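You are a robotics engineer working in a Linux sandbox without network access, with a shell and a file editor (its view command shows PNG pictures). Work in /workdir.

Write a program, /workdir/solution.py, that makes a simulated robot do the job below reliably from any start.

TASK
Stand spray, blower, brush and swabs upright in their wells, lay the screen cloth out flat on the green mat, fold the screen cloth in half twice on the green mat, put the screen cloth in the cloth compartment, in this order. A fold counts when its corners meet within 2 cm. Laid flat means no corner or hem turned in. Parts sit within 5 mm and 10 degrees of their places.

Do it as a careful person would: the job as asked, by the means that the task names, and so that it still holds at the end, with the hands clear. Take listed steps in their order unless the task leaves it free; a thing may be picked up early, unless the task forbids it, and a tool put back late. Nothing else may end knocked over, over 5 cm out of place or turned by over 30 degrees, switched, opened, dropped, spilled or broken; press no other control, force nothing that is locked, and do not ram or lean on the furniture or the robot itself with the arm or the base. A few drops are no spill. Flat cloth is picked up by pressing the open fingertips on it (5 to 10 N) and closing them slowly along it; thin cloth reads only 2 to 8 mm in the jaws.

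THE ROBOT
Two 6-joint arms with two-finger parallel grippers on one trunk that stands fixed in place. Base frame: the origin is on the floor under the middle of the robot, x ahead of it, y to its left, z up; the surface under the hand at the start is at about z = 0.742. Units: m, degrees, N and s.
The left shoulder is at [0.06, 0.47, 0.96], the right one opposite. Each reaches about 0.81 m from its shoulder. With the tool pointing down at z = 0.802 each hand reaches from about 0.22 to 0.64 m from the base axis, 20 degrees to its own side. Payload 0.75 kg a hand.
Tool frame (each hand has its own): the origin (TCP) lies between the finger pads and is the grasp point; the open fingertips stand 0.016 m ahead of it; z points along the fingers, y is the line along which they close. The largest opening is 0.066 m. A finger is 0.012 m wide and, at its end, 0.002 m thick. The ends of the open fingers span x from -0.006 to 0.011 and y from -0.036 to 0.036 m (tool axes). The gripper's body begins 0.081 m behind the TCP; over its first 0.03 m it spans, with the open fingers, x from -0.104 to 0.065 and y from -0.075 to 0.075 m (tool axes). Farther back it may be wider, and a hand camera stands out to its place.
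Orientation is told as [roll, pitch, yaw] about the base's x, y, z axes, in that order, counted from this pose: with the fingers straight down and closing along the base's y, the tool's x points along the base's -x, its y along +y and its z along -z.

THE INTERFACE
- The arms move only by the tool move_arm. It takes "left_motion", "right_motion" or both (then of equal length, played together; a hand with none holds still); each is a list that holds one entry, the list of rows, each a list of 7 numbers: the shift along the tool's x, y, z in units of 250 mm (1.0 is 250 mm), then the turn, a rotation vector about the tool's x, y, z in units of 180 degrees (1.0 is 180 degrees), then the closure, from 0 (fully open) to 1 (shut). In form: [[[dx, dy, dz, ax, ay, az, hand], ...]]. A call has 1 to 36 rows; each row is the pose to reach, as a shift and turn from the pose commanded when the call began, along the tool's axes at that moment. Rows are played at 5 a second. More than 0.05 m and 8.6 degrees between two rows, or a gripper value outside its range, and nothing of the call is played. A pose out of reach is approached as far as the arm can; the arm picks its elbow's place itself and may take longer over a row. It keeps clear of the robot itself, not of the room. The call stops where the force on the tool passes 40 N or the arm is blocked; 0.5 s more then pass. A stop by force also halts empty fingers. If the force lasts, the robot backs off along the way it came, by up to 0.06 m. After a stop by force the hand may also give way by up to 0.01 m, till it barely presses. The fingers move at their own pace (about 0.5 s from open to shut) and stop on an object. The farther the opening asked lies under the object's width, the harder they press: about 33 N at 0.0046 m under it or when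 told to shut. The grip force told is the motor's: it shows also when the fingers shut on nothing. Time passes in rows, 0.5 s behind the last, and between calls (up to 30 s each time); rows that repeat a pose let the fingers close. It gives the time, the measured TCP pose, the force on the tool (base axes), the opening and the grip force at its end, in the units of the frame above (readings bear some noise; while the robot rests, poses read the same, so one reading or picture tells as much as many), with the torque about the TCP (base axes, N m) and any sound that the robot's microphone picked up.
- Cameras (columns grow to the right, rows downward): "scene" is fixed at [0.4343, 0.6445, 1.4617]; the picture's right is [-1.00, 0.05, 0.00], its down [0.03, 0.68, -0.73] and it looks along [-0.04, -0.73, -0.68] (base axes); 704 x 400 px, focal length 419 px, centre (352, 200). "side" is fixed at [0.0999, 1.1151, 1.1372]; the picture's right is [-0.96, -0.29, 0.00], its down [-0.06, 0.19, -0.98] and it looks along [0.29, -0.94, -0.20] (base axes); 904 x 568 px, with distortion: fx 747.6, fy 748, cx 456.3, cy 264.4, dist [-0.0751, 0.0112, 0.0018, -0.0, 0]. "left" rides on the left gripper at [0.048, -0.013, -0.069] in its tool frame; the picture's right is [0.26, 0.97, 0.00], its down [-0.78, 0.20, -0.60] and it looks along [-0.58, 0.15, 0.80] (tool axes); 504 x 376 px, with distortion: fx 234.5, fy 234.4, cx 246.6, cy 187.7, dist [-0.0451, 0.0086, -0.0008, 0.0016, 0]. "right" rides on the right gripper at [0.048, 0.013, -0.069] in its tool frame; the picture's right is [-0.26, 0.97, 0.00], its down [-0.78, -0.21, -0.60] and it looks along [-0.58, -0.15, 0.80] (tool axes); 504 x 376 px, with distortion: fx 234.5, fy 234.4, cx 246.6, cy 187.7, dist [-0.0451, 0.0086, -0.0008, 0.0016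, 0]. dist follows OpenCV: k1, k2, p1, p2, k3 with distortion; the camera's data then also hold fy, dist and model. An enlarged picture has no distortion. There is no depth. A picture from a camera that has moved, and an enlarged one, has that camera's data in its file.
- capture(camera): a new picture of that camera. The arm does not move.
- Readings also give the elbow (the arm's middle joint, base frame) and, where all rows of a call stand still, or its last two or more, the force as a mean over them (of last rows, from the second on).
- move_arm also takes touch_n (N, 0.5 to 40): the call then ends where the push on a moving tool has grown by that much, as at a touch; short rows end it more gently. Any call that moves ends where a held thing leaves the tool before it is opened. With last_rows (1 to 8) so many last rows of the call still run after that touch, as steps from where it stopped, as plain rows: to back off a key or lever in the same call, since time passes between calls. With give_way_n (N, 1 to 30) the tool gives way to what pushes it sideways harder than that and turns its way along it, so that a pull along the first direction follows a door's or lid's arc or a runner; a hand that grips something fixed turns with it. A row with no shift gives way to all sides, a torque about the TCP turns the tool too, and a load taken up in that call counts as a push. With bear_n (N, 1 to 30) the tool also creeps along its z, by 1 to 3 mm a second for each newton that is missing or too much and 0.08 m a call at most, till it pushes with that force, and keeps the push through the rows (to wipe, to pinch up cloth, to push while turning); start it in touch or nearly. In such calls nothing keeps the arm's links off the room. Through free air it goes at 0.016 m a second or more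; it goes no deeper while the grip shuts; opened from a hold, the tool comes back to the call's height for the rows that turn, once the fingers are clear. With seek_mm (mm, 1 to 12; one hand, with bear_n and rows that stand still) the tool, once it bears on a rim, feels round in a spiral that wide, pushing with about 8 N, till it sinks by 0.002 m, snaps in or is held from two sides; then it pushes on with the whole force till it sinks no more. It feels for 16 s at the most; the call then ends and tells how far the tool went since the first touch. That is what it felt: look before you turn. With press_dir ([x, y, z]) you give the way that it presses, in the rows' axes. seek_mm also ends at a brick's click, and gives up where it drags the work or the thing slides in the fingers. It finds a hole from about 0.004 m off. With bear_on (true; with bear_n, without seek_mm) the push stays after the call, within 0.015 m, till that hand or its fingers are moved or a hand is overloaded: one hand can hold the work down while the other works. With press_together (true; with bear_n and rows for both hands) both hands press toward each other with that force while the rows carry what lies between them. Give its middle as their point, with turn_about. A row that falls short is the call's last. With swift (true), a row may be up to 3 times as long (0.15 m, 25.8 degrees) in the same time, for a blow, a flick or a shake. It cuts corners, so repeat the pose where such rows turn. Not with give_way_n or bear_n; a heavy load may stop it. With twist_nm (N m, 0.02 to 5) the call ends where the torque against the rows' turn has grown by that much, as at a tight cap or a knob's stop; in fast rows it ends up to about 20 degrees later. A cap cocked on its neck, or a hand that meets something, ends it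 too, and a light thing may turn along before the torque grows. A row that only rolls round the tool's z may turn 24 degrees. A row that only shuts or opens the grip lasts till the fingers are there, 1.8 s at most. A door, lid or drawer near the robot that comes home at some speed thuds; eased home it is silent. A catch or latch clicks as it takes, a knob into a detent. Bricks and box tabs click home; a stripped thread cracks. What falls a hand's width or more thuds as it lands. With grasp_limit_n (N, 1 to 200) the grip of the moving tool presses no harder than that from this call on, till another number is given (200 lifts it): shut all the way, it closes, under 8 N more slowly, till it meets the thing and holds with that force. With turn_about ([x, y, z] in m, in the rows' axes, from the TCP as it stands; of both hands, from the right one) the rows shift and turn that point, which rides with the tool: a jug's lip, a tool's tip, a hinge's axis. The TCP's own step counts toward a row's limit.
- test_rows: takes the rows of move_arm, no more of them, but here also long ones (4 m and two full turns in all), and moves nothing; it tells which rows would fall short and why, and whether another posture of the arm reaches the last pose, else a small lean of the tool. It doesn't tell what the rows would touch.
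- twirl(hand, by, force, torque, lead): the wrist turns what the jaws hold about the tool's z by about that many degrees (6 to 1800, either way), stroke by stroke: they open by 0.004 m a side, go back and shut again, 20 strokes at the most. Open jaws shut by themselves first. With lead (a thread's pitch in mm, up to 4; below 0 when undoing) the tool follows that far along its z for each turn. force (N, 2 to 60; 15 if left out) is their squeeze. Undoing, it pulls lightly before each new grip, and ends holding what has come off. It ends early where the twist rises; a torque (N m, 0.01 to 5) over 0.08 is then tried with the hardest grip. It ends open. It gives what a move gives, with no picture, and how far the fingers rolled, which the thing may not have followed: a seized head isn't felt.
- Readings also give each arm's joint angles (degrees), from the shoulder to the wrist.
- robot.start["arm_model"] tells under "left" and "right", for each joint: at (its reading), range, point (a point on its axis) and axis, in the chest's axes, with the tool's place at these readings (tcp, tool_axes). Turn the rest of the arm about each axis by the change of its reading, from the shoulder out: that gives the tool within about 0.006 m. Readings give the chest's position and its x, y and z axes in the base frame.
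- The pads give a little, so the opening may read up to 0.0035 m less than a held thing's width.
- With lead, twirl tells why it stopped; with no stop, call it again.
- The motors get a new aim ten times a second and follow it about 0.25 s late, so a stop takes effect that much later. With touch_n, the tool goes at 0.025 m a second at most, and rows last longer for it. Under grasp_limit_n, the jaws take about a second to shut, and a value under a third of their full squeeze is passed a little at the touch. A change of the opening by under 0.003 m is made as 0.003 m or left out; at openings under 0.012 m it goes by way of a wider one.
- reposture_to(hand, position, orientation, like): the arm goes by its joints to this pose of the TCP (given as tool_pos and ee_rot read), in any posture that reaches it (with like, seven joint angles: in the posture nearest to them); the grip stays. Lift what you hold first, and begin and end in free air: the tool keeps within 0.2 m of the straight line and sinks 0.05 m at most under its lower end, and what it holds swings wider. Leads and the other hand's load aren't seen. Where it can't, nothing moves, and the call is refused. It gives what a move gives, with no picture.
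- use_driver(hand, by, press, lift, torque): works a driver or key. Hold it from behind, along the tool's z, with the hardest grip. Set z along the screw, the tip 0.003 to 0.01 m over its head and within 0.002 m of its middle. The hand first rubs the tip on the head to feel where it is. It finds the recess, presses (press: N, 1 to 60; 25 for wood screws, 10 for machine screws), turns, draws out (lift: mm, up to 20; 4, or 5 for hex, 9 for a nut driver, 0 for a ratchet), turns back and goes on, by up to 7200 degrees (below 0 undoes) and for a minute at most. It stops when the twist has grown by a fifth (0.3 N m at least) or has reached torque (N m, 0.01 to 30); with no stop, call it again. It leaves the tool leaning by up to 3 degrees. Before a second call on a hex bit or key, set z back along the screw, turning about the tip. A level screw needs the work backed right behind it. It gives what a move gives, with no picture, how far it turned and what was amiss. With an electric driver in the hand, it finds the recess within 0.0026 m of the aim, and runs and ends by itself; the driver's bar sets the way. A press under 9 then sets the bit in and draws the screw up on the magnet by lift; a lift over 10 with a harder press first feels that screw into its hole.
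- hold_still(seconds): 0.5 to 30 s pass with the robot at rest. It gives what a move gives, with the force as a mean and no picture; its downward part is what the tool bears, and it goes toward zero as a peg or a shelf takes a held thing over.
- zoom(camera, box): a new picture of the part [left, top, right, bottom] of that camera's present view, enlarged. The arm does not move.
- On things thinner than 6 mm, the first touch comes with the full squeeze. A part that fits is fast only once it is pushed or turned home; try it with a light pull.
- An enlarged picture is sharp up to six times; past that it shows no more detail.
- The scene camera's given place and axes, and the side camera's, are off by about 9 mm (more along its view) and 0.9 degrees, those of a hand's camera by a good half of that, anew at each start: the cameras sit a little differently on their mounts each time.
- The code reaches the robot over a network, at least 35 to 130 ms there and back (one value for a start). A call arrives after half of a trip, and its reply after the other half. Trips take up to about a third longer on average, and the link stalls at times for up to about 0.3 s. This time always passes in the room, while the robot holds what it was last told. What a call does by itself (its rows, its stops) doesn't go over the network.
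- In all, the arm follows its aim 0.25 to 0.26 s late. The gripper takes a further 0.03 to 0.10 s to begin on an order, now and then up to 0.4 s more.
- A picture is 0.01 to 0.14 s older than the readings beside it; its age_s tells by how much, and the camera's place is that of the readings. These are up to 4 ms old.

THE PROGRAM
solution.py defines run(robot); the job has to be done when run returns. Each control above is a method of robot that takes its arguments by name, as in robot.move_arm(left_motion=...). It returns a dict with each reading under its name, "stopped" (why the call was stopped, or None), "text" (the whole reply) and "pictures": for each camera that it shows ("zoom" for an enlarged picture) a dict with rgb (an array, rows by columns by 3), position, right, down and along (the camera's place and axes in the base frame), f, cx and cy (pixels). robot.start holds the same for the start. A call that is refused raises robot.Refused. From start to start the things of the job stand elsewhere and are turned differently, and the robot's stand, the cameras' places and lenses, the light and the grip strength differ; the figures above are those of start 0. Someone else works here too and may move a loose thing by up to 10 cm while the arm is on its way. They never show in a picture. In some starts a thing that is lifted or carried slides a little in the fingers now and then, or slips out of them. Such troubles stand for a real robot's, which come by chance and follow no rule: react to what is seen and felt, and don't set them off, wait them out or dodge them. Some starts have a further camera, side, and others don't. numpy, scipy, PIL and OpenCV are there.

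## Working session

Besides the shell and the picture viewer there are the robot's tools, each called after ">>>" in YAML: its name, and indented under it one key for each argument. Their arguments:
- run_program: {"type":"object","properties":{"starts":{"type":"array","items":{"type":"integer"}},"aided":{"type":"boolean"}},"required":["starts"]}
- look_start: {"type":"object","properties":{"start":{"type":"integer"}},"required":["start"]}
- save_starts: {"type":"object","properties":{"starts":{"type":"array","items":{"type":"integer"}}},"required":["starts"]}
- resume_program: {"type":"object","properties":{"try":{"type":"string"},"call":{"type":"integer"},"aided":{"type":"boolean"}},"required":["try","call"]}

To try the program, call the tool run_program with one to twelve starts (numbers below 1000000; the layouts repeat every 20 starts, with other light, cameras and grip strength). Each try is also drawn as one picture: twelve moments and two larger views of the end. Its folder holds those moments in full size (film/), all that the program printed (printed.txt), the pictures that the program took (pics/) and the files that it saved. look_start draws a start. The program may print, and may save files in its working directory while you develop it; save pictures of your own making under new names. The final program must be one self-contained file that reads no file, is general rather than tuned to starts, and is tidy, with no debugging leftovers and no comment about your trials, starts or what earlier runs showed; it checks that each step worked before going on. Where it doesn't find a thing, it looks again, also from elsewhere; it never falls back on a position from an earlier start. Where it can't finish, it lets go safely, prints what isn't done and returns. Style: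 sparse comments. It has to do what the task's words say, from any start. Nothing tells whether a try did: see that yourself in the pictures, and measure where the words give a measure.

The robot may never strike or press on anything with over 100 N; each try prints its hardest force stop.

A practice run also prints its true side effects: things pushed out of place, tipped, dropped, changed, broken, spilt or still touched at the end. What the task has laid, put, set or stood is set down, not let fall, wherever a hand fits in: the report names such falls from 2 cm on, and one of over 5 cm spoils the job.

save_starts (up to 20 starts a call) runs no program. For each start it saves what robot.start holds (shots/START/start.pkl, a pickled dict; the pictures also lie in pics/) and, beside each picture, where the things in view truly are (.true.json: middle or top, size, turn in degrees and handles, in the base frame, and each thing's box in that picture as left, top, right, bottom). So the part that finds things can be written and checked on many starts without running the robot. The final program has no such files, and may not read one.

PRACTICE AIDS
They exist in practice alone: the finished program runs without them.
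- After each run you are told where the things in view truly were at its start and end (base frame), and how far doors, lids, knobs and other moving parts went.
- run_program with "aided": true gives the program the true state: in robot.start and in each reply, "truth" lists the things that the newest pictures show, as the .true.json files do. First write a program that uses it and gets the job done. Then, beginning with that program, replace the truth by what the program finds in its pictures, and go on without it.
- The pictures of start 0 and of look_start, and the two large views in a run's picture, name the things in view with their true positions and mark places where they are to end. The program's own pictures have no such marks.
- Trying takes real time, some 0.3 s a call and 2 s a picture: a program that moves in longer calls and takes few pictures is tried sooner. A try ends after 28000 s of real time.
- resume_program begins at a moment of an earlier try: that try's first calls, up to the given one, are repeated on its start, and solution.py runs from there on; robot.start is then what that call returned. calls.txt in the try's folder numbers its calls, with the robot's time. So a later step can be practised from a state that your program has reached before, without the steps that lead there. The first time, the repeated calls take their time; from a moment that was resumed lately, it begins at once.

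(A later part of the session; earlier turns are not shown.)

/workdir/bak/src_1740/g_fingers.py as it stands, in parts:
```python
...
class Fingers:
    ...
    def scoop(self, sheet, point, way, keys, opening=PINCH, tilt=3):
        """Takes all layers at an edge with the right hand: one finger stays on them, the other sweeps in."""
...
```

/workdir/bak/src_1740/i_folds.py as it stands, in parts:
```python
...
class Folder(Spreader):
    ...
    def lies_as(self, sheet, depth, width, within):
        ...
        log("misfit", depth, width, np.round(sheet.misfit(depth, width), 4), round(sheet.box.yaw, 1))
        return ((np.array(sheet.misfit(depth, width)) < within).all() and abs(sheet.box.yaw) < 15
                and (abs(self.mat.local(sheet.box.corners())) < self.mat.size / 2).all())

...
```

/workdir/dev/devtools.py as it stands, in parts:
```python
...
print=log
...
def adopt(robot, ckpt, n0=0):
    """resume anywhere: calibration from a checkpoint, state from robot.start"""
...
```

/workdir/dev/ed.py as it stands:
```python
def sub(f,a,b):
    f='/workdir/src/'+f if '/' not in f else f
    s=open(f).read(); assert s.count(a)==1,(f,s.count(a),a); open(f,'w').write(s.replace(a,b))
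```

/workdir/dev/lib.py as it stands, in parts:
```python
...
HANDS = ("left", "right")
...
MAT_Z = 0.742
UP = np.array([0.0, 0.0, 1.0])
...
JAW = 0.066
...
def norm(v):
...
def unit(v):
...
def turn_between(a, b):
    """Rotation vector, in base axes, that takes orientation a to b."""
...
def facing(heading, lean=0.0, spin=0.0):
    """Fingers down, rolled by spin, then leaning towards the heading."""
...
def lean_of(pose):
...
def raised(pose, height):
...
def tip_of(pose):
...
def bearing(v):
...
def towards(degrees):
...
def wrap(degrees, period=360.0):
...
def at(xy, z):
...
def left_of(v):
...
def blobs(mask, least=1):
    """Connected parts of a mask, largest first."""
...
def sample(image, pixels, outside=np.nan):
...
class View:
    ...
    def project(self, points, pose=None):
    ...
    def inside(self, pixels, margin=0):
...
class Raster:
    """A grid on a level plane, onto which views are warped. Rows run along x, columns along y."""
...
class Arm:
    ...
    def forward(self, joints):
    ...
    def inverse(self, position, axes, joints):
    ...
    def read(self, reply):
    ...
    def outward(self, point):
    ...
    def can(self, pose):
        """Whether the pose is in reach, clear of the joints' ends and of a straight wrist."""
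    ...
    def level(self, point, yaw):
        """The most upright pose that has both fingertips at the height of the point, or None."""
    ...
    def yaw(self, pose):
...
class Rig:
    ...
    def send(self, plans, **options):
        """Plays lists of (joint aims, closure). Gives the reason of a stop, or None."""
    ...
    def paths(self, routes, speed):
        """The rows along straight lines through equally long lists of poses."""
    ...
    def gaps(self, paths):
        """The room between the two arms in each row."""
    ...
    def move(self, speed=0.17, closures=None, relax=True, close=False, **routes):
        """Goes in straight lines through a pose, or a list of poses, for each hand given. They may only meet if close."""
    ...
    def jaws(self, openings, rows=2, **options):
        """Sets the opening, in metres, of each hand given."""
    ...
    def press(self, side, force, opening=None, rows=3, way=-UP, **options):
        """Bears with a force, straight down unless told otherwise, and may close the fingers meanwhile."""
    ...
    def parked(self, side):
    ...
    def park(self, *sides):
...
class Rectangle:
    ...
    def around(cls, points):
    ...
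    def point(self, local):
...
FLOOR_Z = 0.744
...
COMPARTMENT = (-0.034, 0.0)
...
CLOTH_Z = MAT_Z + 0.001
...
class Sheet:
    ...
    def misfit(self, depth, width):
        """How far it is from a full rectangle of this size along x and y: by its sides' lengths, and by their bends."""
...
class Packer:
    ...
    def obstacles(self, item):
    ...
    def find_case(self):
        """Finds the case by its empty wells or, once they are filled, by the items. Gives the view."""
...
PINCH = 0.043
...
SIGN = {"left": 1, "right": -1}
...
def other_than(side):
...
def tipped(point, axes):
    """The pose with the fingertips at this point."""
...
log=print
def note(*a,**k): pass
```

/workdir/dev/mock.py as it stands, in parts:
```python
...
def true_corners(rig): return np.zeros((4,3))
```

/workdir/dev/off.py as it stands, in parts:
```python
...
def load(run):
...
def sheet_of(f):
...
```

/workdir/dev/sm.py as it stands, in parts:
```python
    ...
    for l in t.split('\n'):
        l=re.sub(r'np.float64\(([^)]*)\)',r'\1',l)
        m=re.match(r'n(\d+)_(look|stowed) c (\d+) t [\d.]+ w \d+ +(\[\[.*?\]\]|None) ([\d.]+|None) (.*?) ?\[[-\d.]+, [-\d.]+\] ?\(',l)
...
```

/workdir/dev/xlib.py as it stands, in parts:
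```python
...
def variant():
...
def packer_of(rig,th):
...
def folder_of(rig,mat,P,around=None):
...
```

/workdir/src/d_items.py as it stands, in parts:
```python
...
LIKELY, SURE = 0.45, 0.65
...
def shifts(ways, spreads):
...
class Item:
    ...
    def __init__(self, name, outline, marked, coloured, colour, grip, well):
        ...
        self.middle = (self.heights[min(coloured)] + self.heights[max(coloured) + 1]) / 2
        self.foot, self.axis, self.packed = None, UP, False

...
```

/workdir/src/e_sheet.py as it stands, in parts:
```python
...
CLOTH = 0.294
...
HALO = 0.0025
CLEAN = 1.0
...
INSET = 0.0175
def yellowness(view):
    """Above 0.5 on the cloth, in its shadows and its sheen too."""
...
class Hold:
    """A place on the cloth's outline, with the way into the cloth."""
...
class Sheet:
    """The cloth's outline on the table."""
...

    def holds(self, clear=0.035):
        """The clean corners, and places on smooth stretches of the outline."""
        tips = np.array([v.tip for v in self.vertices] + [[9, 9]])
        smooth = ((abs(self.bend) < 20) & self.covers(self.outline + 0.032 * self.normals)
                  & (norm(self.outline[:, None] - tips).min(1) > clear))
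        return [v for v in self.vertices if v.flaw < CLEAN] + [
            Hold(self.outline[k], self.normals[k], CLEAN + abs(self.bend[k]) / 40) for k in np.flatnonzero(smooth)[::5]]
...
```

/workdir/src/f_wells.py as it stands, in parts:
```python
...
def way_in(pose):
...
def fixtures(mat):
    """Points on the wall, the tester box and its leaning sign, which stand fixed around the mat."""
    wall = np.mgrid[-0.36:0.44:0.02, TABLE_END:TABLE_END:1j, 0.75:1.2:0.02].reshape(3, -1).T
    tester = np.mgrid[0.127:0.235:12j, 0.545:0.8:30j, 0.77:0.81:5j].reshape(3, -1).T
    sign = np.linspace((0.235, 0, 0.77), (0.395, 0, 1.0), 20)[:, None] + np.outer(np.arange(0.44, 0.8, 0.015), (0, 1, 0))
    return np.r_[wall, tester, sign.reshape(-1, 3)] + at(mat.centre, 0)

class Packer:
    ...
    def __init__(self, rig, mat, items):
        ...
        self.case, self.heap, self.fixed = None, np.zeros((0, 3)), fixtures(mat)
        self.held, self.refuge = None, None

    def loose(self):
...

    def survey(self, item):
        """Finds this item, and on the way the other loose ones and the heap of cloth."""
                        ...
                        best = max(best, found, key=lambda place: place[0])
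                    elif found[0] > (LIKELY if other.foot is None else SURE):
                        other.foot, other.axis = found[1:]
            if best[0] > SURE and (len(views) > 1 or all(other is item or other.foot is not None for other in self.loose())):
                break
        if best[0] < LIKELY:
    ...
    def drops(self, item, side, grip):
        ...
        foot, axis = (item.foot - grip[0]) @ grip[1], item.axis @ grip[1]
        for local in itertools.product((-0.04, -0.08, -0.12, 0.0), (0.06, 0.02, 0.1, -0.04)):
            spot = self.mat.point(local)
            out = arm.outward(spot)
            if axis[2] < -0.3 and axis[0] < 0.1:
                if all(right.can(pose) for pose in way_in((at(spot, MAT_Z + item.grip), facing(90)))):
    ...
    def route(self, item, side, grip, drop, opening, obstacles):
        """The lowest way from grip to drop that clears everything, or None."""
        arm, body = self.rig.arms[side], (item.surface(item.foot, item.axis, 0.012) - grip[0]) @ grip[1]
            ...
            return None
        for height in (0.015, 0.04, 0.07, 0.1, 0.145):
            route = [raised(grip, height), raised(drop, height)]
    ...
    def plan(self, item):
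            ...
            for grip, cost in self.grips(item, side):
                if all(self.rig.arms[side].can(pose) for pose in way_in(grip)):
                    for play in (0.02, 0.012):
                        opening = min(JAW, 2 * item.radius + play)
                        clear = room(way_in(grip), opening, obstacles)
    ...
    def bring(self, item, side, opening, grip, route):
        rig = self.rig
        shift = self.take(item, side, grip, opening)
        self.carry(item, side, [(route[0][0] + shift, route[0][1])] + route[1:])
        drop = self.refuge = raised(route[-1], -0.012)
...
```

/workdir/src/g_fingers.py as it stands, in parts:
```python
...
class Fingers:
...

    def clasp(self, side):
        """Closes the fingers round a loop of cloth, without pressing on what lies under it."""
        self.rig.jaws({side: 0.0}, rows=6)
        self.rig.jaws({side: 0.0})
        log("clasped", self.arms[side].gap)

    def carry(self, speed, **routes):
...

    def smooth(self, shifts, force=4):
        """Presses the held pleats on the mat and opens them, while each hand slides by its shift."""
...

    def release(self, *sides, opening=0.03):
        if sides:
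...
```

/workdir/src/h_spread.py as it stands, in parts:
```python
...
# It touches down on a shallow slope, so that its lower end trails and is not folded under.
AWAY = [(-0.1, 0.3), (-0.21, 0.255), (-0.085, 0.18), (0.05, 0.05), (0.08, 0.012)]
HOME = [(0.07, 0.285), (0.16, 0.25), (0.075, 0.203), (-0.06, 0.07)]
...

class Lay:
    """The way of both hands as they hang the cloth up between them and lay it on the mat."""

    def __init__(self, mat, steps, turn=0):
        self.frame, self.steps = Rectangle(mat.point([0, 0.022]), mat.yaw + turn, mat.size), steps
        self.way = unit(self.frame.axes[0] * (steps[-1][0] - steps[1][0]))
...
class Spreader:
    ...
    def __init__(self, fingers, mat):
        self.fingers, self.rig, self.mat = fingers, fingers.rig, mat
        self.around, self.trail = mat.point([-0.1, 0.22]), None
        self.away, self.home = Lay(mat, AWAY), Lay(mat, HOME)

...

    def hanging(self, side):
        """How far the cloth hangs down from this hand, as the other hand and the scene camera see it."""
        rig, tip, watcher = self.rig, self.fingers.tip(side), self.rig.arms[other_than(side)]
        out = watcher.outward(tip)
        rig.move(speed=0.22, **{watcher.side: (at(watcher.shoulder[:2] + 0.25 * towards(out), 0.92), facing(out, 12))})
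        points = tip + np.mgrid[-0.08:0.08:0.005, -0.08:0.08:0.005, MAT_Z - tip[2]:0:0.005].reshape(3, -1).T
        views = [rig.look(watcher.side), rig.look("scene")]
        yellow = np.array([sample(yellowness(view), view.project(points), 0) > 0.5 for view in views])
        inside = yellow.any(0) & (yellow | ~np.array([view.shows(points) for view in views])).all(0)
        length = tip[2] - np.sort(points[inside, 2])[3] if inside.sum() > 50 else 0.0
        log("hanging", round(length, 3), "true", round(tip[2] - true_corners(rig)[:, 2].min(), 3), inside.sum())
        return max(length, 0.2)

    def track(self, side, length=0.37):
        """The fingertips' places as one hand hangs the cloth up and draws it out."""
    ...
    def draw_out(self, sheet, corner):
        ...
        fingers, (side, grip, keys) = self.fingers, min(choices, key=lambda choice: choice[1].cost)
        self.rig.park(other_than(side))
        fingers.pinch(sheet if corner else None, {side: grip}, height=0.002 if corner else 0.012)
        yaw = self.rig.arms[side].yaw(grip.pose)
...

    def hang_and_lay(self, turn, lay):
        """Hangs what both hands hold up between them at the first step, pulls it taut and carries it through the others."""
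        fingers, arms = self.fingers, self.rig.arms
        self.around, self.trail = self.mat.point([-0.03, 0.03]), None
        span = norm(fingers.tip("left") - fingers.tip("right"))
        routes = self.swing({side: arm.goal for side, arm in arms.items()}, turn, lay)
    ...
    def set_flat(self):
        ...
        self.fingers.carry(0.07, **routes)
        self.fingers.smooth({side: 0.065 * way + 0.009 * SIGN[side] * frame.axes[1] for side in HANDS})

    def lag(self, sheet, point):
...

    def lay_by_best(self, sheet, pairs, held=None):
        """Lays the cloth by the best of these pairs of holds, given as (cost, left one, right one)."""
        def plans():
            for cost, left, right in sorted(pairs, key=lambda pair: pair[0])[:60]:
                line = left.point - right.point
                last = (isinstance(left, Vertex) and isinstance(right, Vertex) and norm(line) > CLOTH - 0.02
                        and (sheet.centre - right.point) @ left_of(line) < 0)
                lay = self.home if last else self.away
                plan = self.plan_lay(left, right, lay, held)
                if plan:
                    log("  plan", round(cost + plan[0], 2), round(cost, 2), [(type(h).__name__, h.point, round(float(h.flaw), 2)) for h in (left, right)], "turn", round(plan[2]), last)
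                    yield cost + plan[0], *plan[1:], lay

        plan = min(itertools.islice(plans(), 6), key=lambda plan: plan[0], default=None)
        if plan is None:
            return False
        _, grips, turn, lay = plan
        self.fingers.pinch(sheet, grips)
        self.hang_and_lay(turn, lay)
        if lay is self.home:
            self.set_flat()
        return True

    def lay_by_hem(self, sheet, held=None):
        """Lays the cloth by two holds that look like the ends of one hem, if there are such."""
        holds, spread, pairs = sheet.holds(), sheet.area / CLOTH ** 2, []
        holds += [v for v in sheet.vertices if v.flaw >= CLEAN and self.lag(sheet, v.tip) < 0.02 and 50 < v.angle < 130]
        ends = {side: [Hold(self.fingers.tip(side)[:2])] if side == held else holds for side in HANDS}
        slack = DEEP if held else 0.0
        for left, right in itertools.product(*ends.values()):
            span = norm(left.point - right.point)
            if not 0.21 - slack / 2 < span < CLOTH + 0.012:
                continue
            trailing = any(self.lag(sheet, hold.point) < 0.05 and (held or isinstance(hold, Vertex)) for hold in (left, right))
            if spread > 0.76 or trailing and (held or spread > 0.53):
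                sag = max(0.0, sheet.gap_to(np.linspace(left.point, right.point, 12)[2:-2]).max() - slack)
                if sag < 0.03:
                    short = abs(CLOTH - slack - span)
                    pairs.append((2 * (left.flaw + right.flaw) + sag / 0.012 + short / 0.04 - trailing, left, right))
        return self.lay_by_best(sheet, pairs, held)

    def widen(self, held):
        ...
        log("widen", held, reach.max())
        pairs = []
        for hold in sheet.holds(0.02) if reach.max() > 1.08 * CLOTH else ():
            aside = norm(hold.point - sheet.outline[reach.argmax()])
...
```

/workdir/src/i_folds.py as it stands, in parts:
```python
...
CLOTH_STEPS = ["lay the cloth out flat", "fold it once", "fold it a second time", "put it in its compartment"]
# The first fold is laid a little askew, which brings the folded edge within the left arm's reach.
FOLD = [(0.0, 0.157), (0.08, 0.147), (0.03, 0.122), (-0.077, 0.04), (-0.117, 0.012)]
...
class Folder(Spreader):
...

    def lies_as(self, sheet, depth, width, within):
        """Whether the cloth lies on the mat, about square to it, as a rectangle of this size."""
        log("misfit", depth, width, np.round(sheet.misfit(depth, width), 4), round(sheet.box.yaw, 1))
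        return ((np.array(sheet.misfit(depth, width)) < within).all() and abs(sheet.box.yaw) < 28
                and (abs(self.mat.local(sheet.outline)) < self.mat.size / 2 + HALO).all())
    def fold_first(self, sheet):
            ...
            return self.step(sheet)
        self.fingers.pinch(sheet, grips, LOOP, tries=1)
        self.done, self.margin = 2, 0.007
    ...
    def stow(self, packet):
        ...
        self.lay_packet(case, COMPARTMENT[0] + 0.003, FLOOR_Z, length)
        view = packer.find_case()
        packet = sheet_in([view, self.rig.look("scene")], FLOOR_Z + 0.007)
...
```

```bash
cd /workdir; cp -r src bak/src_2000; cat > tmp/e1.py <<'E'
exec(open('/workdir/dev/ed.py').read())
sub('d_items.py',"self.foot, self.axis, self.packed = None, UP, False","self.foot, self.axis, self.sure, self.packed = None, UP, False, False")
sub('f_wells.py','''                    elif found[0] > (LIKELY if other.foot is None else SURE):
                        other.foot, other.axis = found[1:]
            if best[0] > SURE and (len(views) > 1 or all(other is item or other.foot is not None for other in self.loose())):
                break''','''                    elif found[0] > (LIKELY if other.foot is None else SURE):
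                        other.foot, other.axis, other.sure = *found[1:], found[0] > SURE
            if best[0] > SURE and (len(views) > 1 or self.knows_others(item)):
                break''')
sub('f_wells.py','''    def survey(self, item):''','''    def knows_others(self, item):
        return all(other.sure for other in self.loose() if other is not item)

    def survey(self, item):''')
sub('f_wells.py','''        """The lowest way from grip to drop that clears everything, or None."""''','''        """A way from grip to drop that clears everything, or None. It runs low only if all other items have been found."""''')
sub('f_wells.py',"for height in (0.015, 0.04, 0.07, 0.1, 0.145):","for height in sorted((0.015, 0.04, 0.07, 0.1, 0.145), reverse=not self.knows_others(item)):")
sub('f_wells.py','''    """Points on the wall, the tester box and its leaning sign, which stand fixed around the mat."""
''','''    """Points on the robot's platform, and on the wall, the tester box and its leaning sign around the mat."""
    platform = np.mgrid[0.17:0.17:1j, -0.56:0.56:0.02, 0.775:0.835:4j].reshape(3, -1).T
''')
sub('f_wells.py',"return np.r_[wall, tester, sign.reshape(-1, 3)] + at(mat.centre, 0)","return np.r_[platform, np.r_[wall, tester, sign.reshape(-1, 3)] + at(mat.centre, 0)]")
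sub('f_wells.py',"self.held, self.refuge = None, None\n","self.held, self.refuge, self.tried = None, None, []\n")
sub('f_wells.py','''        for local in itertools.product((-0.04, -0.08, -0.12, 0.0), (0.06, 0.02, 0.1, -0.04)):
            spot = self.mat.point(local)
            out = arm.outward(spot)
            if axis[2] < -0.3 and axis[0] < 0.1:''','''        upright = axis[2] < -0.3 and axis[0] < 0.1
        for local in itertools.product((-0.04, -0.08, -0.12, 0.0), (0.06, 0.02, 0.1, -0.04) if upright else (0.06, 0.11, 0.16)):
            spot = self.mat.point(local)
            out = arm.outward(spot)
            if upright:''')
sub('f_wells.py','''                if all(self.rig.arms[side].can(pose) for pose in way_in(grip)):
                    for play in''','''                if all(self.rig.arms[side].can(pose) for pose in way_in(grip)):
                    cost += sum(norm(point - grip[0]) < 0.012 and norm(turn_between(axes, grip[1])) < 0.4 for point, axes in self.tried)
                    for play in''')
sub('f_wells.py','''        rig = self.rig
        shift = self.take(item, side, grip, opening)''','''        rig = self.rig
        self.tried.append(grip)
        shift = self.take(item, side, grip, opening)''')

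# fingers
sub('g_fingers.py','''    def clasp(self, side):
        """Closes the fingers round a loop of cloth, without pressing on what lies under it."""
        self.rig.jaws({side: 0.0}, rows=6)
        self.rig.jaws({side: 0.0})
        log("clasped", self.arms[side].gap)
''','''    def scoop(self, sheet, edge, way, opening, tilt):
        """Takes all layers at an edge with the right hand: one finger stays on them while the other sweeps in."""
        arm = self.arms["right"]
        pose = arm.level(at(edge + way * (opening / 2 - 0.006), CLOTH_Z), bearing(way) - 90)
        if pose is None:
            raise Lost
        self.approach(sheet, {"right": pitched(pose, way, tilt)}, opening, 0.002)
        if self.rub({"right": way * opening / 2}, np.linspace(opening, 0, 9)[1:], PINCH_FORCE):
            self.rig.press("right", PINCH_FORCE, 0.0, rows=2)
        self.carry(0.06, right=[raised(arm.goal, 0.004), raised(arm.goal, 0.014)])
        log("scooped", arm.gap, (self.tip("right")[:2] - edge) @ way)
''')
s=open('/workdir/src/g_fingers.py').read(); a=s.index('    def smooth('); b=s.index('    def release(')
open('/workdir/src/g_fingers.py','w').write(s[:a]+'''    def rub(self, shifts, openings, force):
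        """Presses each hand on the mat and slides it by its shift, through these openings. Gives the reason of a stop."""
        plans = {}
        for side, shift in shifts.items():
            arm = self.arms[side]
            self.rig.press(side, force, bear_on=True)
            plans[side] = [(arm.inverse(arm.aim[0] + at(shift, 0) * row / len(openings), arm.aim[1], arm.wanted), 1 - opening / JAW)
                           for row, opening in enumerate(openings, 1)]
        aside = {"press_dir": (-UP @ arm.aim[1]).tolist()} if len(shifts) == 1 else {}
        stopped = self.rig.send(plans, bear_n=force, **aside)
        for side in shifts:
            arm = self.arms[side]
            arm.aim = (at(arm.aim[0], arm.forward(arm.joints)[0][2]), arm.aim[1])
            arm.goal, arm.wanted, arm.aim_known = arm.pose, arm.joints, False
        return stopped

'''+s[b:])
E
python3 tmp/e1.py; cat dev/off.py
```

```text
"""offline helpers: a Folder with no robot, from a run's checkpoint and stored looks"""
import sys,pickle,time,glob
sys.path.insert(0,'/workdir/dev')
src=open('/workdir/dev/lib.py').read()+'\n'+open('/workdir/dev/xlib.py').read()
exec(src); np.set_printoptions(linewidth=200, suppress=True, precision=3)
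def make(cls,d):
    o=object.__new__(cls); o.__dict__.update(d); return o
def load(run):
    D=pickle.load(open(run+'/items.ckpt','rb')); rig=make(Rig,D['rig']); rig.arms={k:make(Arm,a) for k,a in rig.arms.items()}
    th={k:make(globals()[c],d) for k,(c,d) in D['things'].items()}
    return folder_of(rig,th['mat'],packer_of(rig,th))
def sheet_of(f):
    vs,t=pickle.load(open(f,'rb')); vs=[make(View,v) for v in vs]; s=sheet_in(vs,CLOTH_Z); s.views=vs; return s,t
```

```bash
cd /workdir; cat > tmp/e2.py <<'E'
exec(open('/workdir/dev/ed.py').read())
def between(f,a,b,new):
    f='/workdir/src/'+f; s=open(f).read(); i=s.index(a); j=s.index(b,i) if b else len(s); open(f,'w').write(s[:i]+new+s[j:])
H='h_spread.py'
sub(H,"AWAY = [(-0.1, 0.3), (-0.21, 0.255), (-0.085, 0.18), (0.05, 0.05), (0.08, 0.012)]","AWAY = [(-0.1, 0.3), (-0.2, 0.262), (-0.06, 0.185), (0.085, 0.05), (0.115, 0.012)]")
sub(H,'''    def __init__(self, mat, steps, turn=0):
        self.frame, self.steps = Rectangle(mat.point([0, 0.022]), mat.yaw + turn, mat.size), steps''','''    def __init__(self, mat, steps, y=0.022):
        self.frame, self.steps = Rectangle(mat.point([0, y]), mat.yaw, mat.size), steps''')
sub(H,'''        self.around, self.trail = mat.point([-0.1, 0.22]), None
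        self.away, self.home = Lay(mat, AWAY), Lay(mat, HOME)''','''        self.around, self.trail, self.just_set = mat.point([-0.1, 0.22]), None, False
        self.away, self.home = Lay(mat, AWAY, -mat.centre[1]), Lay(mat, HOME)''')
between(H,'    def hanging(','    def track(','''    def hanging(self, side):
        """How far the cloth hangs down from this hand, as the other hand sees it from low down."""
        rig, tip, watcher = self.rig, self.fingers.tip(side), self.rig.arms[other_than(side)]
        out = watcher.outward(tip)
        rig.move(speed=0.22, **{watcher.side: (at(watcher.shoulder[:2] + 0.32 * towards(out), 0.86), facing(out, 28))})
        view, (aside, drop) = rig.look(watcher.side), np.mgrid[-0.08:0.08:0.003, 0.1:0.38:0.003]
        points = tip + aside[..., None] * at(towards(out + 90), 0) - drop[..., None] * UP
        parts = blobs(sample(yellowness(view), view.project(points), 0) > 0.5, 30)
        length = drop[parts[0]].max() + 0.005 if parts else 0.2
        log("hanging", round(length, 3), "true", round(tip[2] - true_corners(rig)[:, 2].min(), 3))
        return np.clip(length, 0.2, 0.365)

''')
between(H,'    def hang_and_lay(','        span = norm(','''    def hang_and_lay(self, turn, lay):
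        """Hangs what both hands hold up between them at the first step, pulls it taut and carries it through the others."""
        fingers, arms = self.fingers, self.rig.arms
        self.around, self.trail = lay.frame.point([-0.02, 0]), None
''')
sub(H,'''        self.fingers.smooth({side: 0.065 * way + 0.009 * SIGN[side] * frame.axes[1] for side in HANDS})
''','''        self.fingers.rub({side: 0.065 * way + 0.009 * SIGN[side] * frame.axes[1] for side in HANDS},
                         np.minimum(np.arange(1, 11) / 5, 1) * PINCH, 4)
        self.just_set = True

    def pull_straight(self, sheet):
        """Slides the far corners out until the sides have their full length. Gives whether they were slack."""
        axes, poses, shifts = self.home.frame.axes, {}, {}
        near, far = ({side: sheet.nearest(sheet.centre + 0.2 * (way * axes[0] + SIGN[side] * axes[1])) for side in HANDS}
                     for way in (-1, 1))
        hem = near["left"].point - near["right"].point
        ahead = -left_of(unit(hem))
        slack = {side: near[side].point + (CLOTH + 2 * HALO) * ahead - far[side].point for side in HANDS}
        log("slack", norm(hem), slack)
        if abs(norm(hem) - CLOTH) > 0.02 or not 0.012 < max(map(norm, slack.values())) < 0.1:
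            return False
        for side, arm in self.rig.arms.items():
            spot, shifts[side] = far[side].tip + 0.035 * unit(sheet.centre - far[side].tip), slack[side] + 0.012 * ahead
            end = arm.level(at(spot + shifts[side], CLOTH_Z), arm.outward(spot))
            if end is None:
                return False
            poses[side] = tipped(at(spot, CLOTH_Z), end[1])
        self.fingers.approach(None, poses, 0.015, 0.002)
        self.fingers.rub(shifts, [0.015] * 10, 3)
        return True
''')
between(H,'    def lay_by_best(',None,'''    def lay_by_best(self, sheet, pairs, held=None):
        """Lays the cloth by the best of these pairs of holds, given as (cost, left one, right one)."""
        def plans():
            for cost, left, right in sorted(pairs, key=lambda pair: pair[0])[:60]:
                last = spans_hem(left, right) and (sheet.centre - right.point) @ left_of(left.point - right.point) < 0
                lay = self.home if last else self.away
                plan = self.plan_lay(left, right, lay, held)
                if plan:
                    log("  plan", round(cost + plan[0], 2), round(cost, 2), [(type(h).__name__, h.point, round(float(h.flaw), 2)) for h in (left, right)], "turn", round(plan[2]), last)
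                    yield cost + plan[0], *plan[1:], lay

        plan = min(itertools.islice(plans(), 6), key=lambda plan: plan[0], default=None)
        if plan is None:
            return False
        _, grips, turn, lay = plan
        self.fingers.pinch(sheet, grips)
        self.hang_and_lay(turn, lay)
        if lay is self.home:
            self.set_flat()
        return True

    def lay_by_hem(self, sheet, least=0.53):
        """Lays the cloth by two holds that seem to lie on one hem, if there are such and it is spread at least so far."""
        spread, pairs = sheet.area / CLOTH ** 2, []
        for left, right in itertools.permutations(sheet.holds() if spread > least else (), 2):
            line, ends = left.point - right.point, [hold for hold in (left, right) if isinstance(hold, Vertex)]
            if not (spans_hem(left, right) if len(ends) == 2 else 0.18 < norm(line) < CLOTH - 0.03):
                continue
            trailing = any(self.lag(sheet, hold.point) < 0.05 for hold in ends)
            if not ends and spread < 0.62:
                trailing = min(self.lag(sheet, hold.point) for hold in (left, right)) < 0.065
            if trailing or spread > 0.76:
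                sag = sheet.gap_to(np.linspace(left.point, right.point, 12)[2:-2]).max()
                # A hem that is too short has a side turned in, which opens only if it hangs lowest.
                across = 0 if len(ends) == 2 or spread < 0.68 else 3 * abs(unit(line)[1])
                if sag < 0.03:
                    cost = 2 * (left.flaw + right.flaw) + sag / 0.012 + abs(CLOTH - norm(line)) / 0.04 + across - trailing
                    pairs.append((cost, left, right))
        return self.lay_by_best(sheet, pairs)

    def widen(self, held):
        """With a corner in hand, lays the cloth by a hem near the opposite corner, which bares a whole hem."""
        sheet, anchor = self.look(), Hold(self.fingers.tip(held)[:2])
        reach = norm(sheet.outline - anchor.point)
        log("widen", held, reach.max())
        pairs, tip = [], sheet.nearest(sheet.outline[reach.argmax()])
        for hold in sheet.holds(0.015) if reach.max() > 1.06 * CLOTH else ():
            way = hold.point - sheet.outline[reach.argmax()]
            if abs(norm(way) - 0.095) < 0.035 and isinstance(hold, Hold):
                cost = abs(norm(way) - 0.09) / 0.02 + 2 * hold.flaw - norm(hold.point - anchor.point) / 0.03
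                pairs.append((cost, *(anchor, hold)[::SIGN[held]]))
        if not self.lay_by_best(sheet, pairs, held):
            return False
        self.fingers.release(*HANDS)
        self.lay_by_hem(self.look(), 0.42)
        return True

    def step(self, sheet):
        """One move that brings the cloth nearer to lying flat. After misses it tries other holds."""
        misses, just_set, self.just_set = self.fingers.misses, self.just_set, False
        if just_set and sheet.area > 0.76 * CLOTH ** 2 and self.pull_straight(sheet):
            return
        if misses < 2 and self.lay_by_hem(sheet):
            return
        if self.trail is None:
            corners = [(v.flaw - 4 * norm(v.point - sheet.centre), v) for v in sheet.vertices if v.flaw < CLEAN]
        else:
            corners = [(v.flaw + self.lag(sheet, v.tip) / 0.025, v) for v in sheet.vertices if self.lag(sheet, v.tip) < 0.06]
        corners = [v for _, v in sorted(corners, key=lambda corner: corner[0])][max(0, misses - 1):]
        log("draw", self.trail, misses, [(v.point, round(v.flaw, 2)) for v in corners])
        any(self.draw_out(sheet, corner) for corner in corners + [None])
''')
sub(H,'''class Lay:''','''def spans_hem(*holds):
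    """Whether two holds are corners that lie a whole hem apart."""
    return all(isinstance(hold, Vertex) for hold in holds) and -0.02 < norm(holds[0].point - holds[1].point) - CLOTH < 0.016


class Lay:''')
sub(H,"        pairs, tip = [], sheet.nearest(sheet.outline[reach.argmax()])\n","        pairs = []\n")
sub('e_sheet.py',"def holds(self, clear=0.035):","def holds(self, clear=0.045):")
I='i_folds.py'
between(I,'# The first fold is laid','    def lies_as','''FOLD = [(0.0, 0.157), (0.07, 0.147), (0.02, 0.122), (-0.087, 0.04), (-0.127, 0.012)]
# The opening and the tilt with which the strip's end and the packet's fold are scooped up.
END_SCOOP = (0.036, 3)
FOLD_SCOOP = (0.04, 3)
TWO_LAYERS = 0.004
# The fingertips' y from the case's middle, their height and their pitch as the packet is drawn over the wall.
OVER_THE_WALL = [(0.21, 0.035, 20), (0.15, 0.05, 20), (0.09, 0.052, 20), (0.03, 0.04, 20)]
SHORT = (0.005, -0.006)


class Folder(Spreader):
    """Spreads the cloth, folds it from far to near and from right to left, and draws it into the case."""

    def __init__(self, fingers, mat, packer):
        super().__init__(fingers, mat)
        self.packer, self.done, self.tolerance, self.fold = packer, 0, np.array(FLAT), Lay(mat, FOLD)

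''')
sub(I,"abs(sheet.box.yaw) < 28","abs(sheet.box.yaw) < 15")
between(I,"        self.fingers.pinch(sheet, grips, LOOP, tries=1)","        view = packer.find_case()",'''        self.fingers.pinch(sheet, grips, 0.04, tries=1)
        self.done = 2
        self.hang_and_lay(turn, self.fold)

    def fold_second(self, strip):
        """Scoops up the right end and carries it over onto the left one, where it unrolls ahead of the fingers."""
        fingers, arm, (start, end) = self.fingers, self.rig.arms["right"], strip.corners().mean(0)
        way = unit(end - start)
        self.rig.park("left")
        fingers.scoop(strip, start + HALO * way, way, *END_SCOOP)
        self.done, tip, yaw = 3, fingers.tip("right")[:2], bearing(way) - 90
        self.around, self.trail = end - HALF / 2 * way, unit([1, 1])
        length = (start + end - 2 * tip) @ way - SHORT[arm.gap < TWO_LAYERS]
        note("scooped", self.rig, pts=around(at(tip, 0.76), 0.09))
        arc = [at(tip + way * length * (1 - np.cos(angle)) / 2, MAT_Z + 0.018 + 0.062 * np.sin(angle))
               for angle in np.radians([25, 50, 75, 100, 125, 150, 180])]
        fingers.carry(0.1, right=[fingers.pose("right", point, yaw) for point in arc])
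        note("over", self.rig, pts=around(arc[-1], 0.1))
        self.rig.jaws({"right": 0.022}, rows=3)
        self.rig.move(speed=0.08, right=[(arm.goal[0] + at(way * far, high), arm.goal[1]) for far, high in ((0.03, 0.012), (0.06, 0.08))])

    def stow(self, packet):
        """Scoops the packet up by its fold and draws it low over the case's wall. Gives whether it lies inside."""
        fingers, packer = self.fingers, self.packer
        packer.find_case()
        fingers.obstacles = packer.obstacles(None)
        case, (start, end) = packer.case, packet.corners().mean(0)
        way = unit(end - start)
        fingers.scoop(packet, start + HALO * way, way, *FOLD_SCOOP)
        last = HALF / 2 - (end - fingers.tip("right")[:2]) @ way
        note("scooped", self.rig, pts=around(fingers.tip("right"), 0.1))
        self.around, self.trail = case.point(COMPARTMENT), None
        fingers.carry(0.08, right=[tipped(at(case.point([COMPARTMENT[0], y]), FLOOR_Z + height), facing(case.yaw + 90, pitch, -90))
                                   for y, height, pitch in OVER_THE_WALL + [(last, 0.03, 10), (last, 0.018, 10)]])
        note("inside", self.rig, pts=around(at(self.around, 0.76), 0.1))
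        fingers.release("right", opening=0.035)
''')
E
python3 tmp/e2.py && python3 dev/build.py lib && cat > dev/t28.py <<'E'
"""offline: what lay_by_hem would choose on stored looks (shifted to the new centre line)"""
exec(open('/workdir/dev/off.py').read())
import re
class Done(Exception): pass
out=[]
for f in sys.argv[1:]:
    run=f.rsplit('/',1)[0]; D=load(run); s,t=sheet_of(f); dy=-D.mat.centre[1]-.022
    g=Raster(s.grid.low+[.035,dy],s.grid.low+[.035,dy]+np.array(s.grid.shape)*s.grid.step-1e-6,s.grid.step); s=Sheet(g,s.mask,s.z)
    D.trail=np.array([-1.,0]); L=[]
    log=lambda *a:L.append(a)
    def pinch(sheet,grips,*a,**k): raise Done(grips)
    D.fingers.pinch=pinch; t0=time.time()
    for a in D.rig.arms.values(): a.goal=D.rig.parked(a.side)
    c=np.array(t['own_corners'])[:,:2]+[.035,dy]
    try: D.lay_by_hem(s,.42); r='none'
    except Done as e:
        b=min([l for l in L if l[0]=='  plan'],key=lambda l:l[1])
        r=(b[1],[(h[0],h[2]) for h in b[3]],b[5],b[6],[(int(norm(c-tip_of(g.pose)[:2]).argmin()),round(norm(c-tip_of(g.pose)[:2]).min()*1000),round(lean_of(g.pose))) for g in e.args[0].values()])
    print(f[-20:-9],t['lies_open'],r,round(time.time()-t0,1))
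E
python3 dev/t28.py runs/078_start72/n4{1,3}_look.pkl runs/078_start75/n{41,43,47,52,54,57,68,70}_look.pkl runs/078_start76/n{41,43,45,49,55}_look.pkl runs/078_start80/n{41,43,45}_look.pkl runs/078_start82/n{41,48,58,60}_look.pkl runs/078_start74/n46_look.pkl runs/078_start81/n48_look.pkl runs/078_start83/n40_look.pkl runs/078_start73/n44_look.pkl 2>&1 | sed 's/np.float64//g'
```

```text
start72/n41 0.49 none 1.3
start72/n43 0.79 ((1.97), [('Vertex', 0.37), ('Vertex', 0.14)], -5, np.True_, [(3, 42, 0), (0, 44, 0)]) 4.6
start75/n41 0.6 ((2.98), [('Vertex', 0.31), ('Vertex', 0.39)], 33, np.True_, [(0, 49, 0), (3, 44, 0)]) 0.8
start75/n43 0.58 none 1.2
start75/n47 0.54 ((6.04), [('Hold', 1.16), ('Vertex', 0.22)], 40, False, [(0, 67, 0), (3, 44, 0)]) 1.2
start75/n52 0.56 ((3.16), [('Vertex', 0.18), ('Vertex', 0.57)], -37, np.True_, [(3, 44, 0), (2, 44, 0)]) 1.1
start75/n54 0.55 none 1.6
start75/n57 0.59 ((3.61), [('Vertex', 0.45), ('Vertex', 0.42)], 33, np.True_, [(0, 52, 0), (3, 48, 0)]) 1.2
start75/n68 0.58 ((7.51), [('Hold', 1.21), ('Vertex', 0.5)], 30, False, [(2, 42, 0), (3, 49, 0)]) 1.1
start75/n70 0.76 ((10.32), [('Vertex', 0.4), ('Hold', 1.11)], -2, False, [(2, 43, 0), (1, 53, 0)]) 1.0
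start76/n41 0.56 ((2.9), [('Vertex', 0.36), ('Vertex', 0.27)], -32, np.True_, [(3, 44, 0), (0, 45, 0)]) 1.6
start76/n43 0.62 none 0.2
start76/n45 0.72 ((9.79), [('Vertex', 0.3), ('Hold', 1.11)], 3, False, [(2, 43, 0), (3, 53, 0)]) 4.8
start76/n49 0.75 ((8.33), [('Hold', 1.01), ('Vertex', 0.16)], 3, False, [(2, 24, 0), (3, 43, 0)]) 7.2
start76/n55 0.72 ((10.31), [('Hold', 1.28), ('Vertex', 0.27)], 4, False, [(1, 52, 0), (0, 44, 0)]) 2.4
start80/n41 0.51 ((7.43), [('Vertex', 0.26), ('Hold', 1.15)], -34, False, [(3, 43, 0), (0, 75, 0)]) 1.0
start80/n43 0.6 ((7.56), [('Hold', 1.08), ('Vertex', 0.11)], 2, False, [(1, 31, 0), (0, 45, 0)]) 1.6
start80/n45 0.79 ((4.02), [('Vertex', 0.46), ('Vertex', 0.19)], -5, np.True_, [(2, 8, 0), (3, 45, 0)]) 4.5
start82/n41 0.49 ((10.72), [('Hold', 1.27), ('Hold', 1.05)], -30, False, [(3, 31, 4), (0, 55, 0)]) 0.9
start82/n48 0.38 none 0.0
start82/n58 0.5 none 0.1
start82/n60 0.65 none 0.0
start74/n46 0.58 none 0.1
start81/n48 0.47 none 0.1
start83/n40 0.47 ((6.73), [('Hold', 1.12), ('Vertex', 0.5)], 24, False, [(0, 54, 0), (1, 47, 0)]) 1.7
start73/n44 0.63 ((4.35), [('Vertex', 0.42), ('Vertex', 0.62)], -45, np.True_, [(3, 48, 0), (0, 50, 8)]) 1.3
```

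```bash
cd /workdir; cat > tmp/e3.py <<'E'
exec(open('/workdir/dev/ed.py').read())
H='h_spread.py'
sub(H,"0.18 < norm(line) < CLOTH - 0.03","0.155 < norm(line) < CLOTH - 0.03")
sub(H,'''            trailing = any(self.lag(sheet, hold.point) < 0.05 for hold in ends)
            if not ends and spread < 0.62:
                trailing = min(self.lag(sheet, hold.point) for hold in (left, right)) < 0.065
''','''            trailing = any(self.lag(sheet, hold.point) < 0.065 for hold in (ends if spread > 0.68 else (left, right)))
''')
sub('e_sheet.py','''        tips = np.array([v.tip for v in self.vertices] + [[9, 9]])
        smooth = ((abs(self.bend) < 20) & self.covers(self.outline + 0.032 * self.normals)
                  & (norm(self.outline[:, None] - tips).min(1) > clear))
''','''        smooth = (abs(self.bend) < 20) & self.covers(self.outline + 0.032 * self.normals)
        for vertex in self.vertices:
            smooth &= norm(self.outline - vertex.tip) > (clear if vertex.angle < 130 else 0.7 * clear)
''')
E
python3 tmp/e3.py; python3 dev/build.py lib; cat > dev/t29.py <<'E'
exec(open('/workdir/dev/off.py').read())
f=sys.argv[1]; run=f.rsplit('/',1)[0]; D=load(run); s,t=sheet_of(f); dy=-D.mat.centre[1]-.022
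g=Raster(s.grid.low+[.035,dy],s.grid.low+[.035,dy]+np.array(s.grid.shape)*s.grid.step-1e-6,s.grid.step); s=Sheet(g,s.mask,s.z); D.trail=np.array([-1.,0])
def lb(sheet,pairs,held=None):
    k=0
    for c,l,r in sorted(pairs,key=lambda p:p[0]):
        line=l.point-r.point; turn=wrap(90-bearing(line))
        if abs(turn)<50: continue
        o={}
        for side,spots in ("left", l.spots(-line)), ("right", r.spots(line)):
            keys=[(p,turn) for p in D.away.points(side,norm(line)-INSET)]; o[side]=D.fingers.grips(side,spots,keys)
        print(round(c,1),type(l).__name__,l.point,type(r).__name__,r.point,round(turn),[len(v) for v in o.values()],all(o.values()) and bool(D.pair_up(o,turn,D.away)))
        if all(o.values()):
            P={k:v[0].pose for k,v in o.items()}; print('    ',[(round(D.rig.arms[k].yaw(p)),round(lean_of(p))) for k,p in P.items()], D.rig.gaps(D.rig.paths({k:[P[k]]+r for k,r in D.swing(P,turn,D.away).items()},.4)).round(2))
        k+=1
        if k>7: break
D.lay_by_best=lb; D.lay_by_hem(s,.42)
E
python3 dev/t29.py runs/078_start76/n49_look.pkl;  python3 dev/t28.py runs/078_start72/n41_look.pkl runs/078_start75/n{43,54}_look.pkl runs/078_start76/n43_look.pkl runs/078_start82/n{58,60}_look.pkl runs/078_start74/n46_look.pkl runs/078_start81/n48_look.pkl 2>&1 | sed 's/np.float64//g'
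```

```text
4.2 Vertex [ 0.341 -0.122] Hold [ 0.528 -0.128] -88 [5, 5] False
     [(-1, 20), (175, 0)] [-0.01 -0.01 -0.01 -0.01 -0.02 -0.02 -0.03 -0.03 -0.04 -0.04 -0.04 -0.05 -0.05 -0.06 -0.06 -0.06 -0.06 -0.06 -0.06 -0.06 -0.06 -0.06 -0.06 -0.05 -0.04 -0.03]
4.2 Hold [ 0.528 -0.128] Vertex [ 0.341 -0.122] 92 [0, 7] False
4.3 Vertex [ 0.341 -0.122] Hold [ 0.538 -0.128] -88 [5, 4] False
     [(-1, 20), (177, 0)] [ 0.   -0.   -0.01 -0.   -0.01 -0.02 -0.02 -0.03 -0.03 -0.03 -0.03 -0.04 -0.05 -0.05 -0.06 -0.06 -0.06 -0.06 -0.06 -0.06 -0.06 -0.06 -0.05 -0.04 -0.03 -0.02]
4.3 Hold [ 0.538 -0.128] Vertex [ 0.341 -0.122] 92 [0, 7] False
4.6 Vertex [ 0.341 -0.122] Hold [ 0.518 -0.127] -88 [5, 5] False
     [(-1, 20), (175, 0)] [-0.01 -0.02 -0.02 -0.01 -0.02 -0.03 -0.03 -0.03 -0.04 -0.04 -0.05 -0.05 -0.05 -0.05 -0.05 -0.05 -0.05 -0.06 -0.06 -0.06 -0.06 -0.06 -0.06 -0.06 -0.05 -0.04]
4.6 Hold [ 0.518 -0.127] Vertex [ 0.341 -0.122] 92 [0, 7] False
4.6 Vertex [0.354 0.145] Hold [0.534 0.137] -88 [8, 0] False
4.6 Hold [0.534 0.137] Vertex [0.354 0.145] 92 [4, 3] False
     [(180, 0), (17, 24)] [-0.   -0.01 -0.02 -0.02 -0.03 -0.04 -0.04 -0.05 -0.05 -0.06 -0.06 -0.05 -0.05 -0.05 -0.04 -0.04 -0.04 -0.04 -0.04 -0.03 -0.03 -0.03 -0.03 -0.03 -0.03 -0.03 -0.03 -0.02]
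start72/n41 0.49 none 3.9
start75/n43 0.58 ((14.4), [('Hold', 1.05), ('Hold', 1.21)], -62, False, [(1, 77, 0), (2, 38, 2)]) 7.4
start75/n54 0.55 ((14.81), [('Hold', 1.03), ('Hold', 1.49)], 82, False, [(0, 53, 36), (1, 73, 6)]) 7.5
start76/n43 0.62 ((7.56), [('Hold', 1.23), ('Vertex', 0.13)], 0, False, [(1, 39, 0), (0, 44, 0)]) 4.7
start82/n58 0.5 ((13.73), [('Vertex', 0.82), ('Hold', 1.08)], 46, False, [(2, 54, 10), (3, 37, 20)]) 3.7
start82/n60 0.65 ((5.86), [('Vertex', 0.28), ('Hold', 1.06)], 21, False, [(2, 46, 0), (3, 28, 0)]) 2.0
start74/n46 0.58 ((6.7), [('Vertex', 0.28), ('Hold', 1.03)], 29, False, [(3, 43, 0), (0, 47, 0)]) 4.0
start81/n48 0.47 ((8.46), [('Vertex', 0.16), ('Hold', 1.05)], 21, False, [(1, 51, 0), (0, 54, 10)]) 2.6
```

```bash
cd /workdir; cat > tmp/e4.py <<'E'
exec(open('/workdir/dev/ed.py').read())
H='h_spread.py'
sub(H,'''                # A hem that is too short has a side turned in, which opens only if it hangs lowest.
                across = 0 if len(ends) == 2 or spread < 0.68 else 3 * abs(unit(line)[1])
                if sag < 0.03:
                    cost = 2 * (left.flaw + right.flaw) + sag / 0.012 + abs(CLOTH - norm(line)) / 0.04 + across - trailing
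''','''                if sag < 0.03:
                    cost = 2 * (left.flaw + right.flaw) + sag / 0.012 + abs(CLOTH - norm(line)) / 0.04 - trailing
''')
sub(H,"else 0.155 < norm(line) < CLOTH - 0.03):","else 0.17 < norm(line) < CLOTH - 0.03 and self.lays < 3):")
sub(H,"self.around, self.trail, self.just_set = mat.point([-0.1, 0.22]), None, False","self.around, self.trail, self.just_set, self.lays = mat.point([-0.1, 0.22]), None, False, 0")
sub(H,'''        if lay is self.home:
            self.set_flat()
''','''        self.lays = self.lays + 1 if lay is self.away and not held else 0
        if lay is self.home:
            self.set_flat()
''')
sub(H,"        self.rig.park(other_than(side))\n        fingers.pinch(","        self.lays = 0\n        self.rig.park(other_than(side))\n        fingers.pinch(")
sub('g_fingers.py','''    def release(self''','''    def release(self''')
E
python3 tmp/e4.py; python3 dev/build.py lib; sed -i 's/^Rig.look=.*/Rig.look=lambda s,c,box=None:cur[0].views[-1]/' dev/t27.py; python3 dev/t27.py runs/078_start80 2>&1 | grep -v "plan" | sed 's/np.float64//g' | cut -c1-170 | tail -42
cat > dev/x40.py <<'E'
def run(robot):
  global FOLD_SCOOP
  try:
    rig, th = adopt(robot, '/workdir/runs/078_start72/items.ckpt', 371); mat = th['mat']; P = packer_of(rig, th)
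    D = folder_of(rig, mat, P, (.40, -.09)); v = variant(); FOLD_SCOOP = [(.036, 3), (.056, 5), (.046, 0), (.03, 3)][v]
    D.fold_second(D.look()); D.fingers.put_down(); p = D.look(); log(p.misfit(HALF, HALF), p.box.size); log(D.stow(p))
  except Exception: log(traceback.format_exc())
E
echo 0 > tmp/variant; python3 dev/build.py dev/x40.py
```

```text
widen right 0.4418331689343163
pinched [('left', 0.003)]
span 0.38121541555549693 [0.003, 0.003]
n43_look.pkl 0.6 ['left', 'right'] 143
pinched [('left', 0.003), ('right', 0.003)]
span 0.20407451679932329 [0.003, 0.003]
n45_look.pkl 0.79 ['left', 'right'] 183
misfit 0.294 0.294 [0.056 0.018] 7.8
pinched [('left', 0.003), ('right', 0.003)]
span 0.26327217589828006 [0.003, 0.003]
n47_look.pkl 0.8 ['left', 'right'] 224
misfit 0.294 0.294 [0.157 0.054] 15.2
slack 0.2998315097115658 {'left': array([ 0.1  , -0.034]), 'right': array([ 0.015, -0.065])}
pinched [('left', 0.003), ('right', 0.003)]
span 0.2706298503719718 [0.003, 0.003]
n49_look.pkl 0.8 ['left', 'right'] 266
misfit 0.294 0.294 [0.13  0.043] 13.2
slack 0.30056866001425775 {'left': array([ 0.102, -0.009]), 'right': array([ 0.011, -0.053])}
pinched [('left', 0.003), ('right', 0.003)]
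span 0.269070951581598 [0.003, 0.003]
n51_look.pkl 0.86 ['left', 'right'] 307
misfit 0.294 0.294 [0.057 0.014] 5.3
slack 0.3062750692303377 {'left': array([0.043, 0.006]), 'right': array([ 0.011, -0.029])}
n53_look.pkl 0.91 ['left', 'right'] 324
misfit 0.294 0.294 [0.041 0.006] 6.5
pinched [('left', 0.003), ('right', 0.003)]
span 0.26608905350202855 [0.003, 0.003]
n55_look.pkl 0.97 ['left', 'right'] 365
misfit 0.294 0.294 [0.026 0.006] 2.9
slack 0.30394577887588037 {'left': array([ 0.021, -0.009]), 'right': array([ 0.002, -0.019])}
n57_look.pkl 0.86 ['left', 'right'] 382
misfit 0.294 0.294 [0.044 0.003] 0.0
pinched [('left', 0.003), ('right', 0.003)]
span 0.27119939813712146 [0.003, 0.003]
n59_look.pkl 1.0 ['left', 'right'] 423
misfit 0.294 0.294 [0.004 0.006] -0.7
pinched [('right', 0.003), ('left', 0.003)]
span 0.2745134446953551 [0.003, 0.003]
n61_look.pkl 0.51 ['left', 'right'] 455
misfit 0.147 0.294 [0.007 0.005] -14.1
scooped 0.003 0.02573737338205959
   LIMIT right [55. 72. 18.  1. 76. 67.] ['<module>', 'work', 'fold_second', 'move']
```

>>> resume_program:
  try: "078_start72"
  call: 371
  aided: true

```text
start 72: the program ran to its end; ended at 781 s after 50 calls; force stops 0; side effects: none; picture: runs/081_start72/film.png
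truly, at the start (base frame, m): spray bottle middle [0.671, 0.18, 0.799], turned -5.0 degrees; air blower middle [0.531, 0.235, 0.802], turned -98.0 degrees; dust brush middle [0.54, 0.17, 0.795], turned -102.0 degrees; swab tube middle [0.41, 0.357, 0.784], turned 119.0 degrees; screen cloth middle [0.33, 0.152, 0.759], its own corners [[0.305, 0.256, 0.741], [0.335, 0.163, 0.741], [0.421, 0.034, 0.743], [0.272, 0.184, 0.772]], 20% lying open; green mat top [0.46, -0.12, 0.742], turned 90.0 degrees; cloth compartment top [0.386, -0.455, 0.744], turned -90.0 degrees; network plug middle [0.512, 0.421, 0.747], turned -90.0 degrees; network lead middle [0.376, 0.45, 0.743]; network plug middle [0.512, 0.479, 0.747], turned -90.0 degrees; kit case middle [0.42, -0.455, 0.754], turned -90.0 degrees
truly, at the end (base frame, m): spray bottle middle [0.521, -0.38, 0.803], turned -46.0 degrees; air blower middle [0.522, -0.437, 0.806], turned -113.0 degrees; dust brush middle [0.52, -0.489, 0.799], turned -127.0 degrees; swab tube middle [0.52, -0.533, 0.788], turned 78.0 degrees; screen cloth middle [0.38, -0.444, 0.748], its own corners [[0.451, -0.385, 0.76], [0.446, -0.368, 0.746], [0.442, -0.368, 0.746], [0.439, -0.368, 0.745]], 26% lying open; green mat top [0.46, -0.12, 0.742], turned 90.0 degrees; cloth compartment top [0.386, -0.455, 0.744], turned -90.0 degrees; network lead middle [0.376, 0.45, 0.743]; kit case middle [0.42, -0.455, 0.754], turned -90.0 degrees; network plug middle [0.512, 0.479, 0.747], turned -90.0 degrees; network plug middle [0.512, 0.421, 0.747], turned -90.0 degrees
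```

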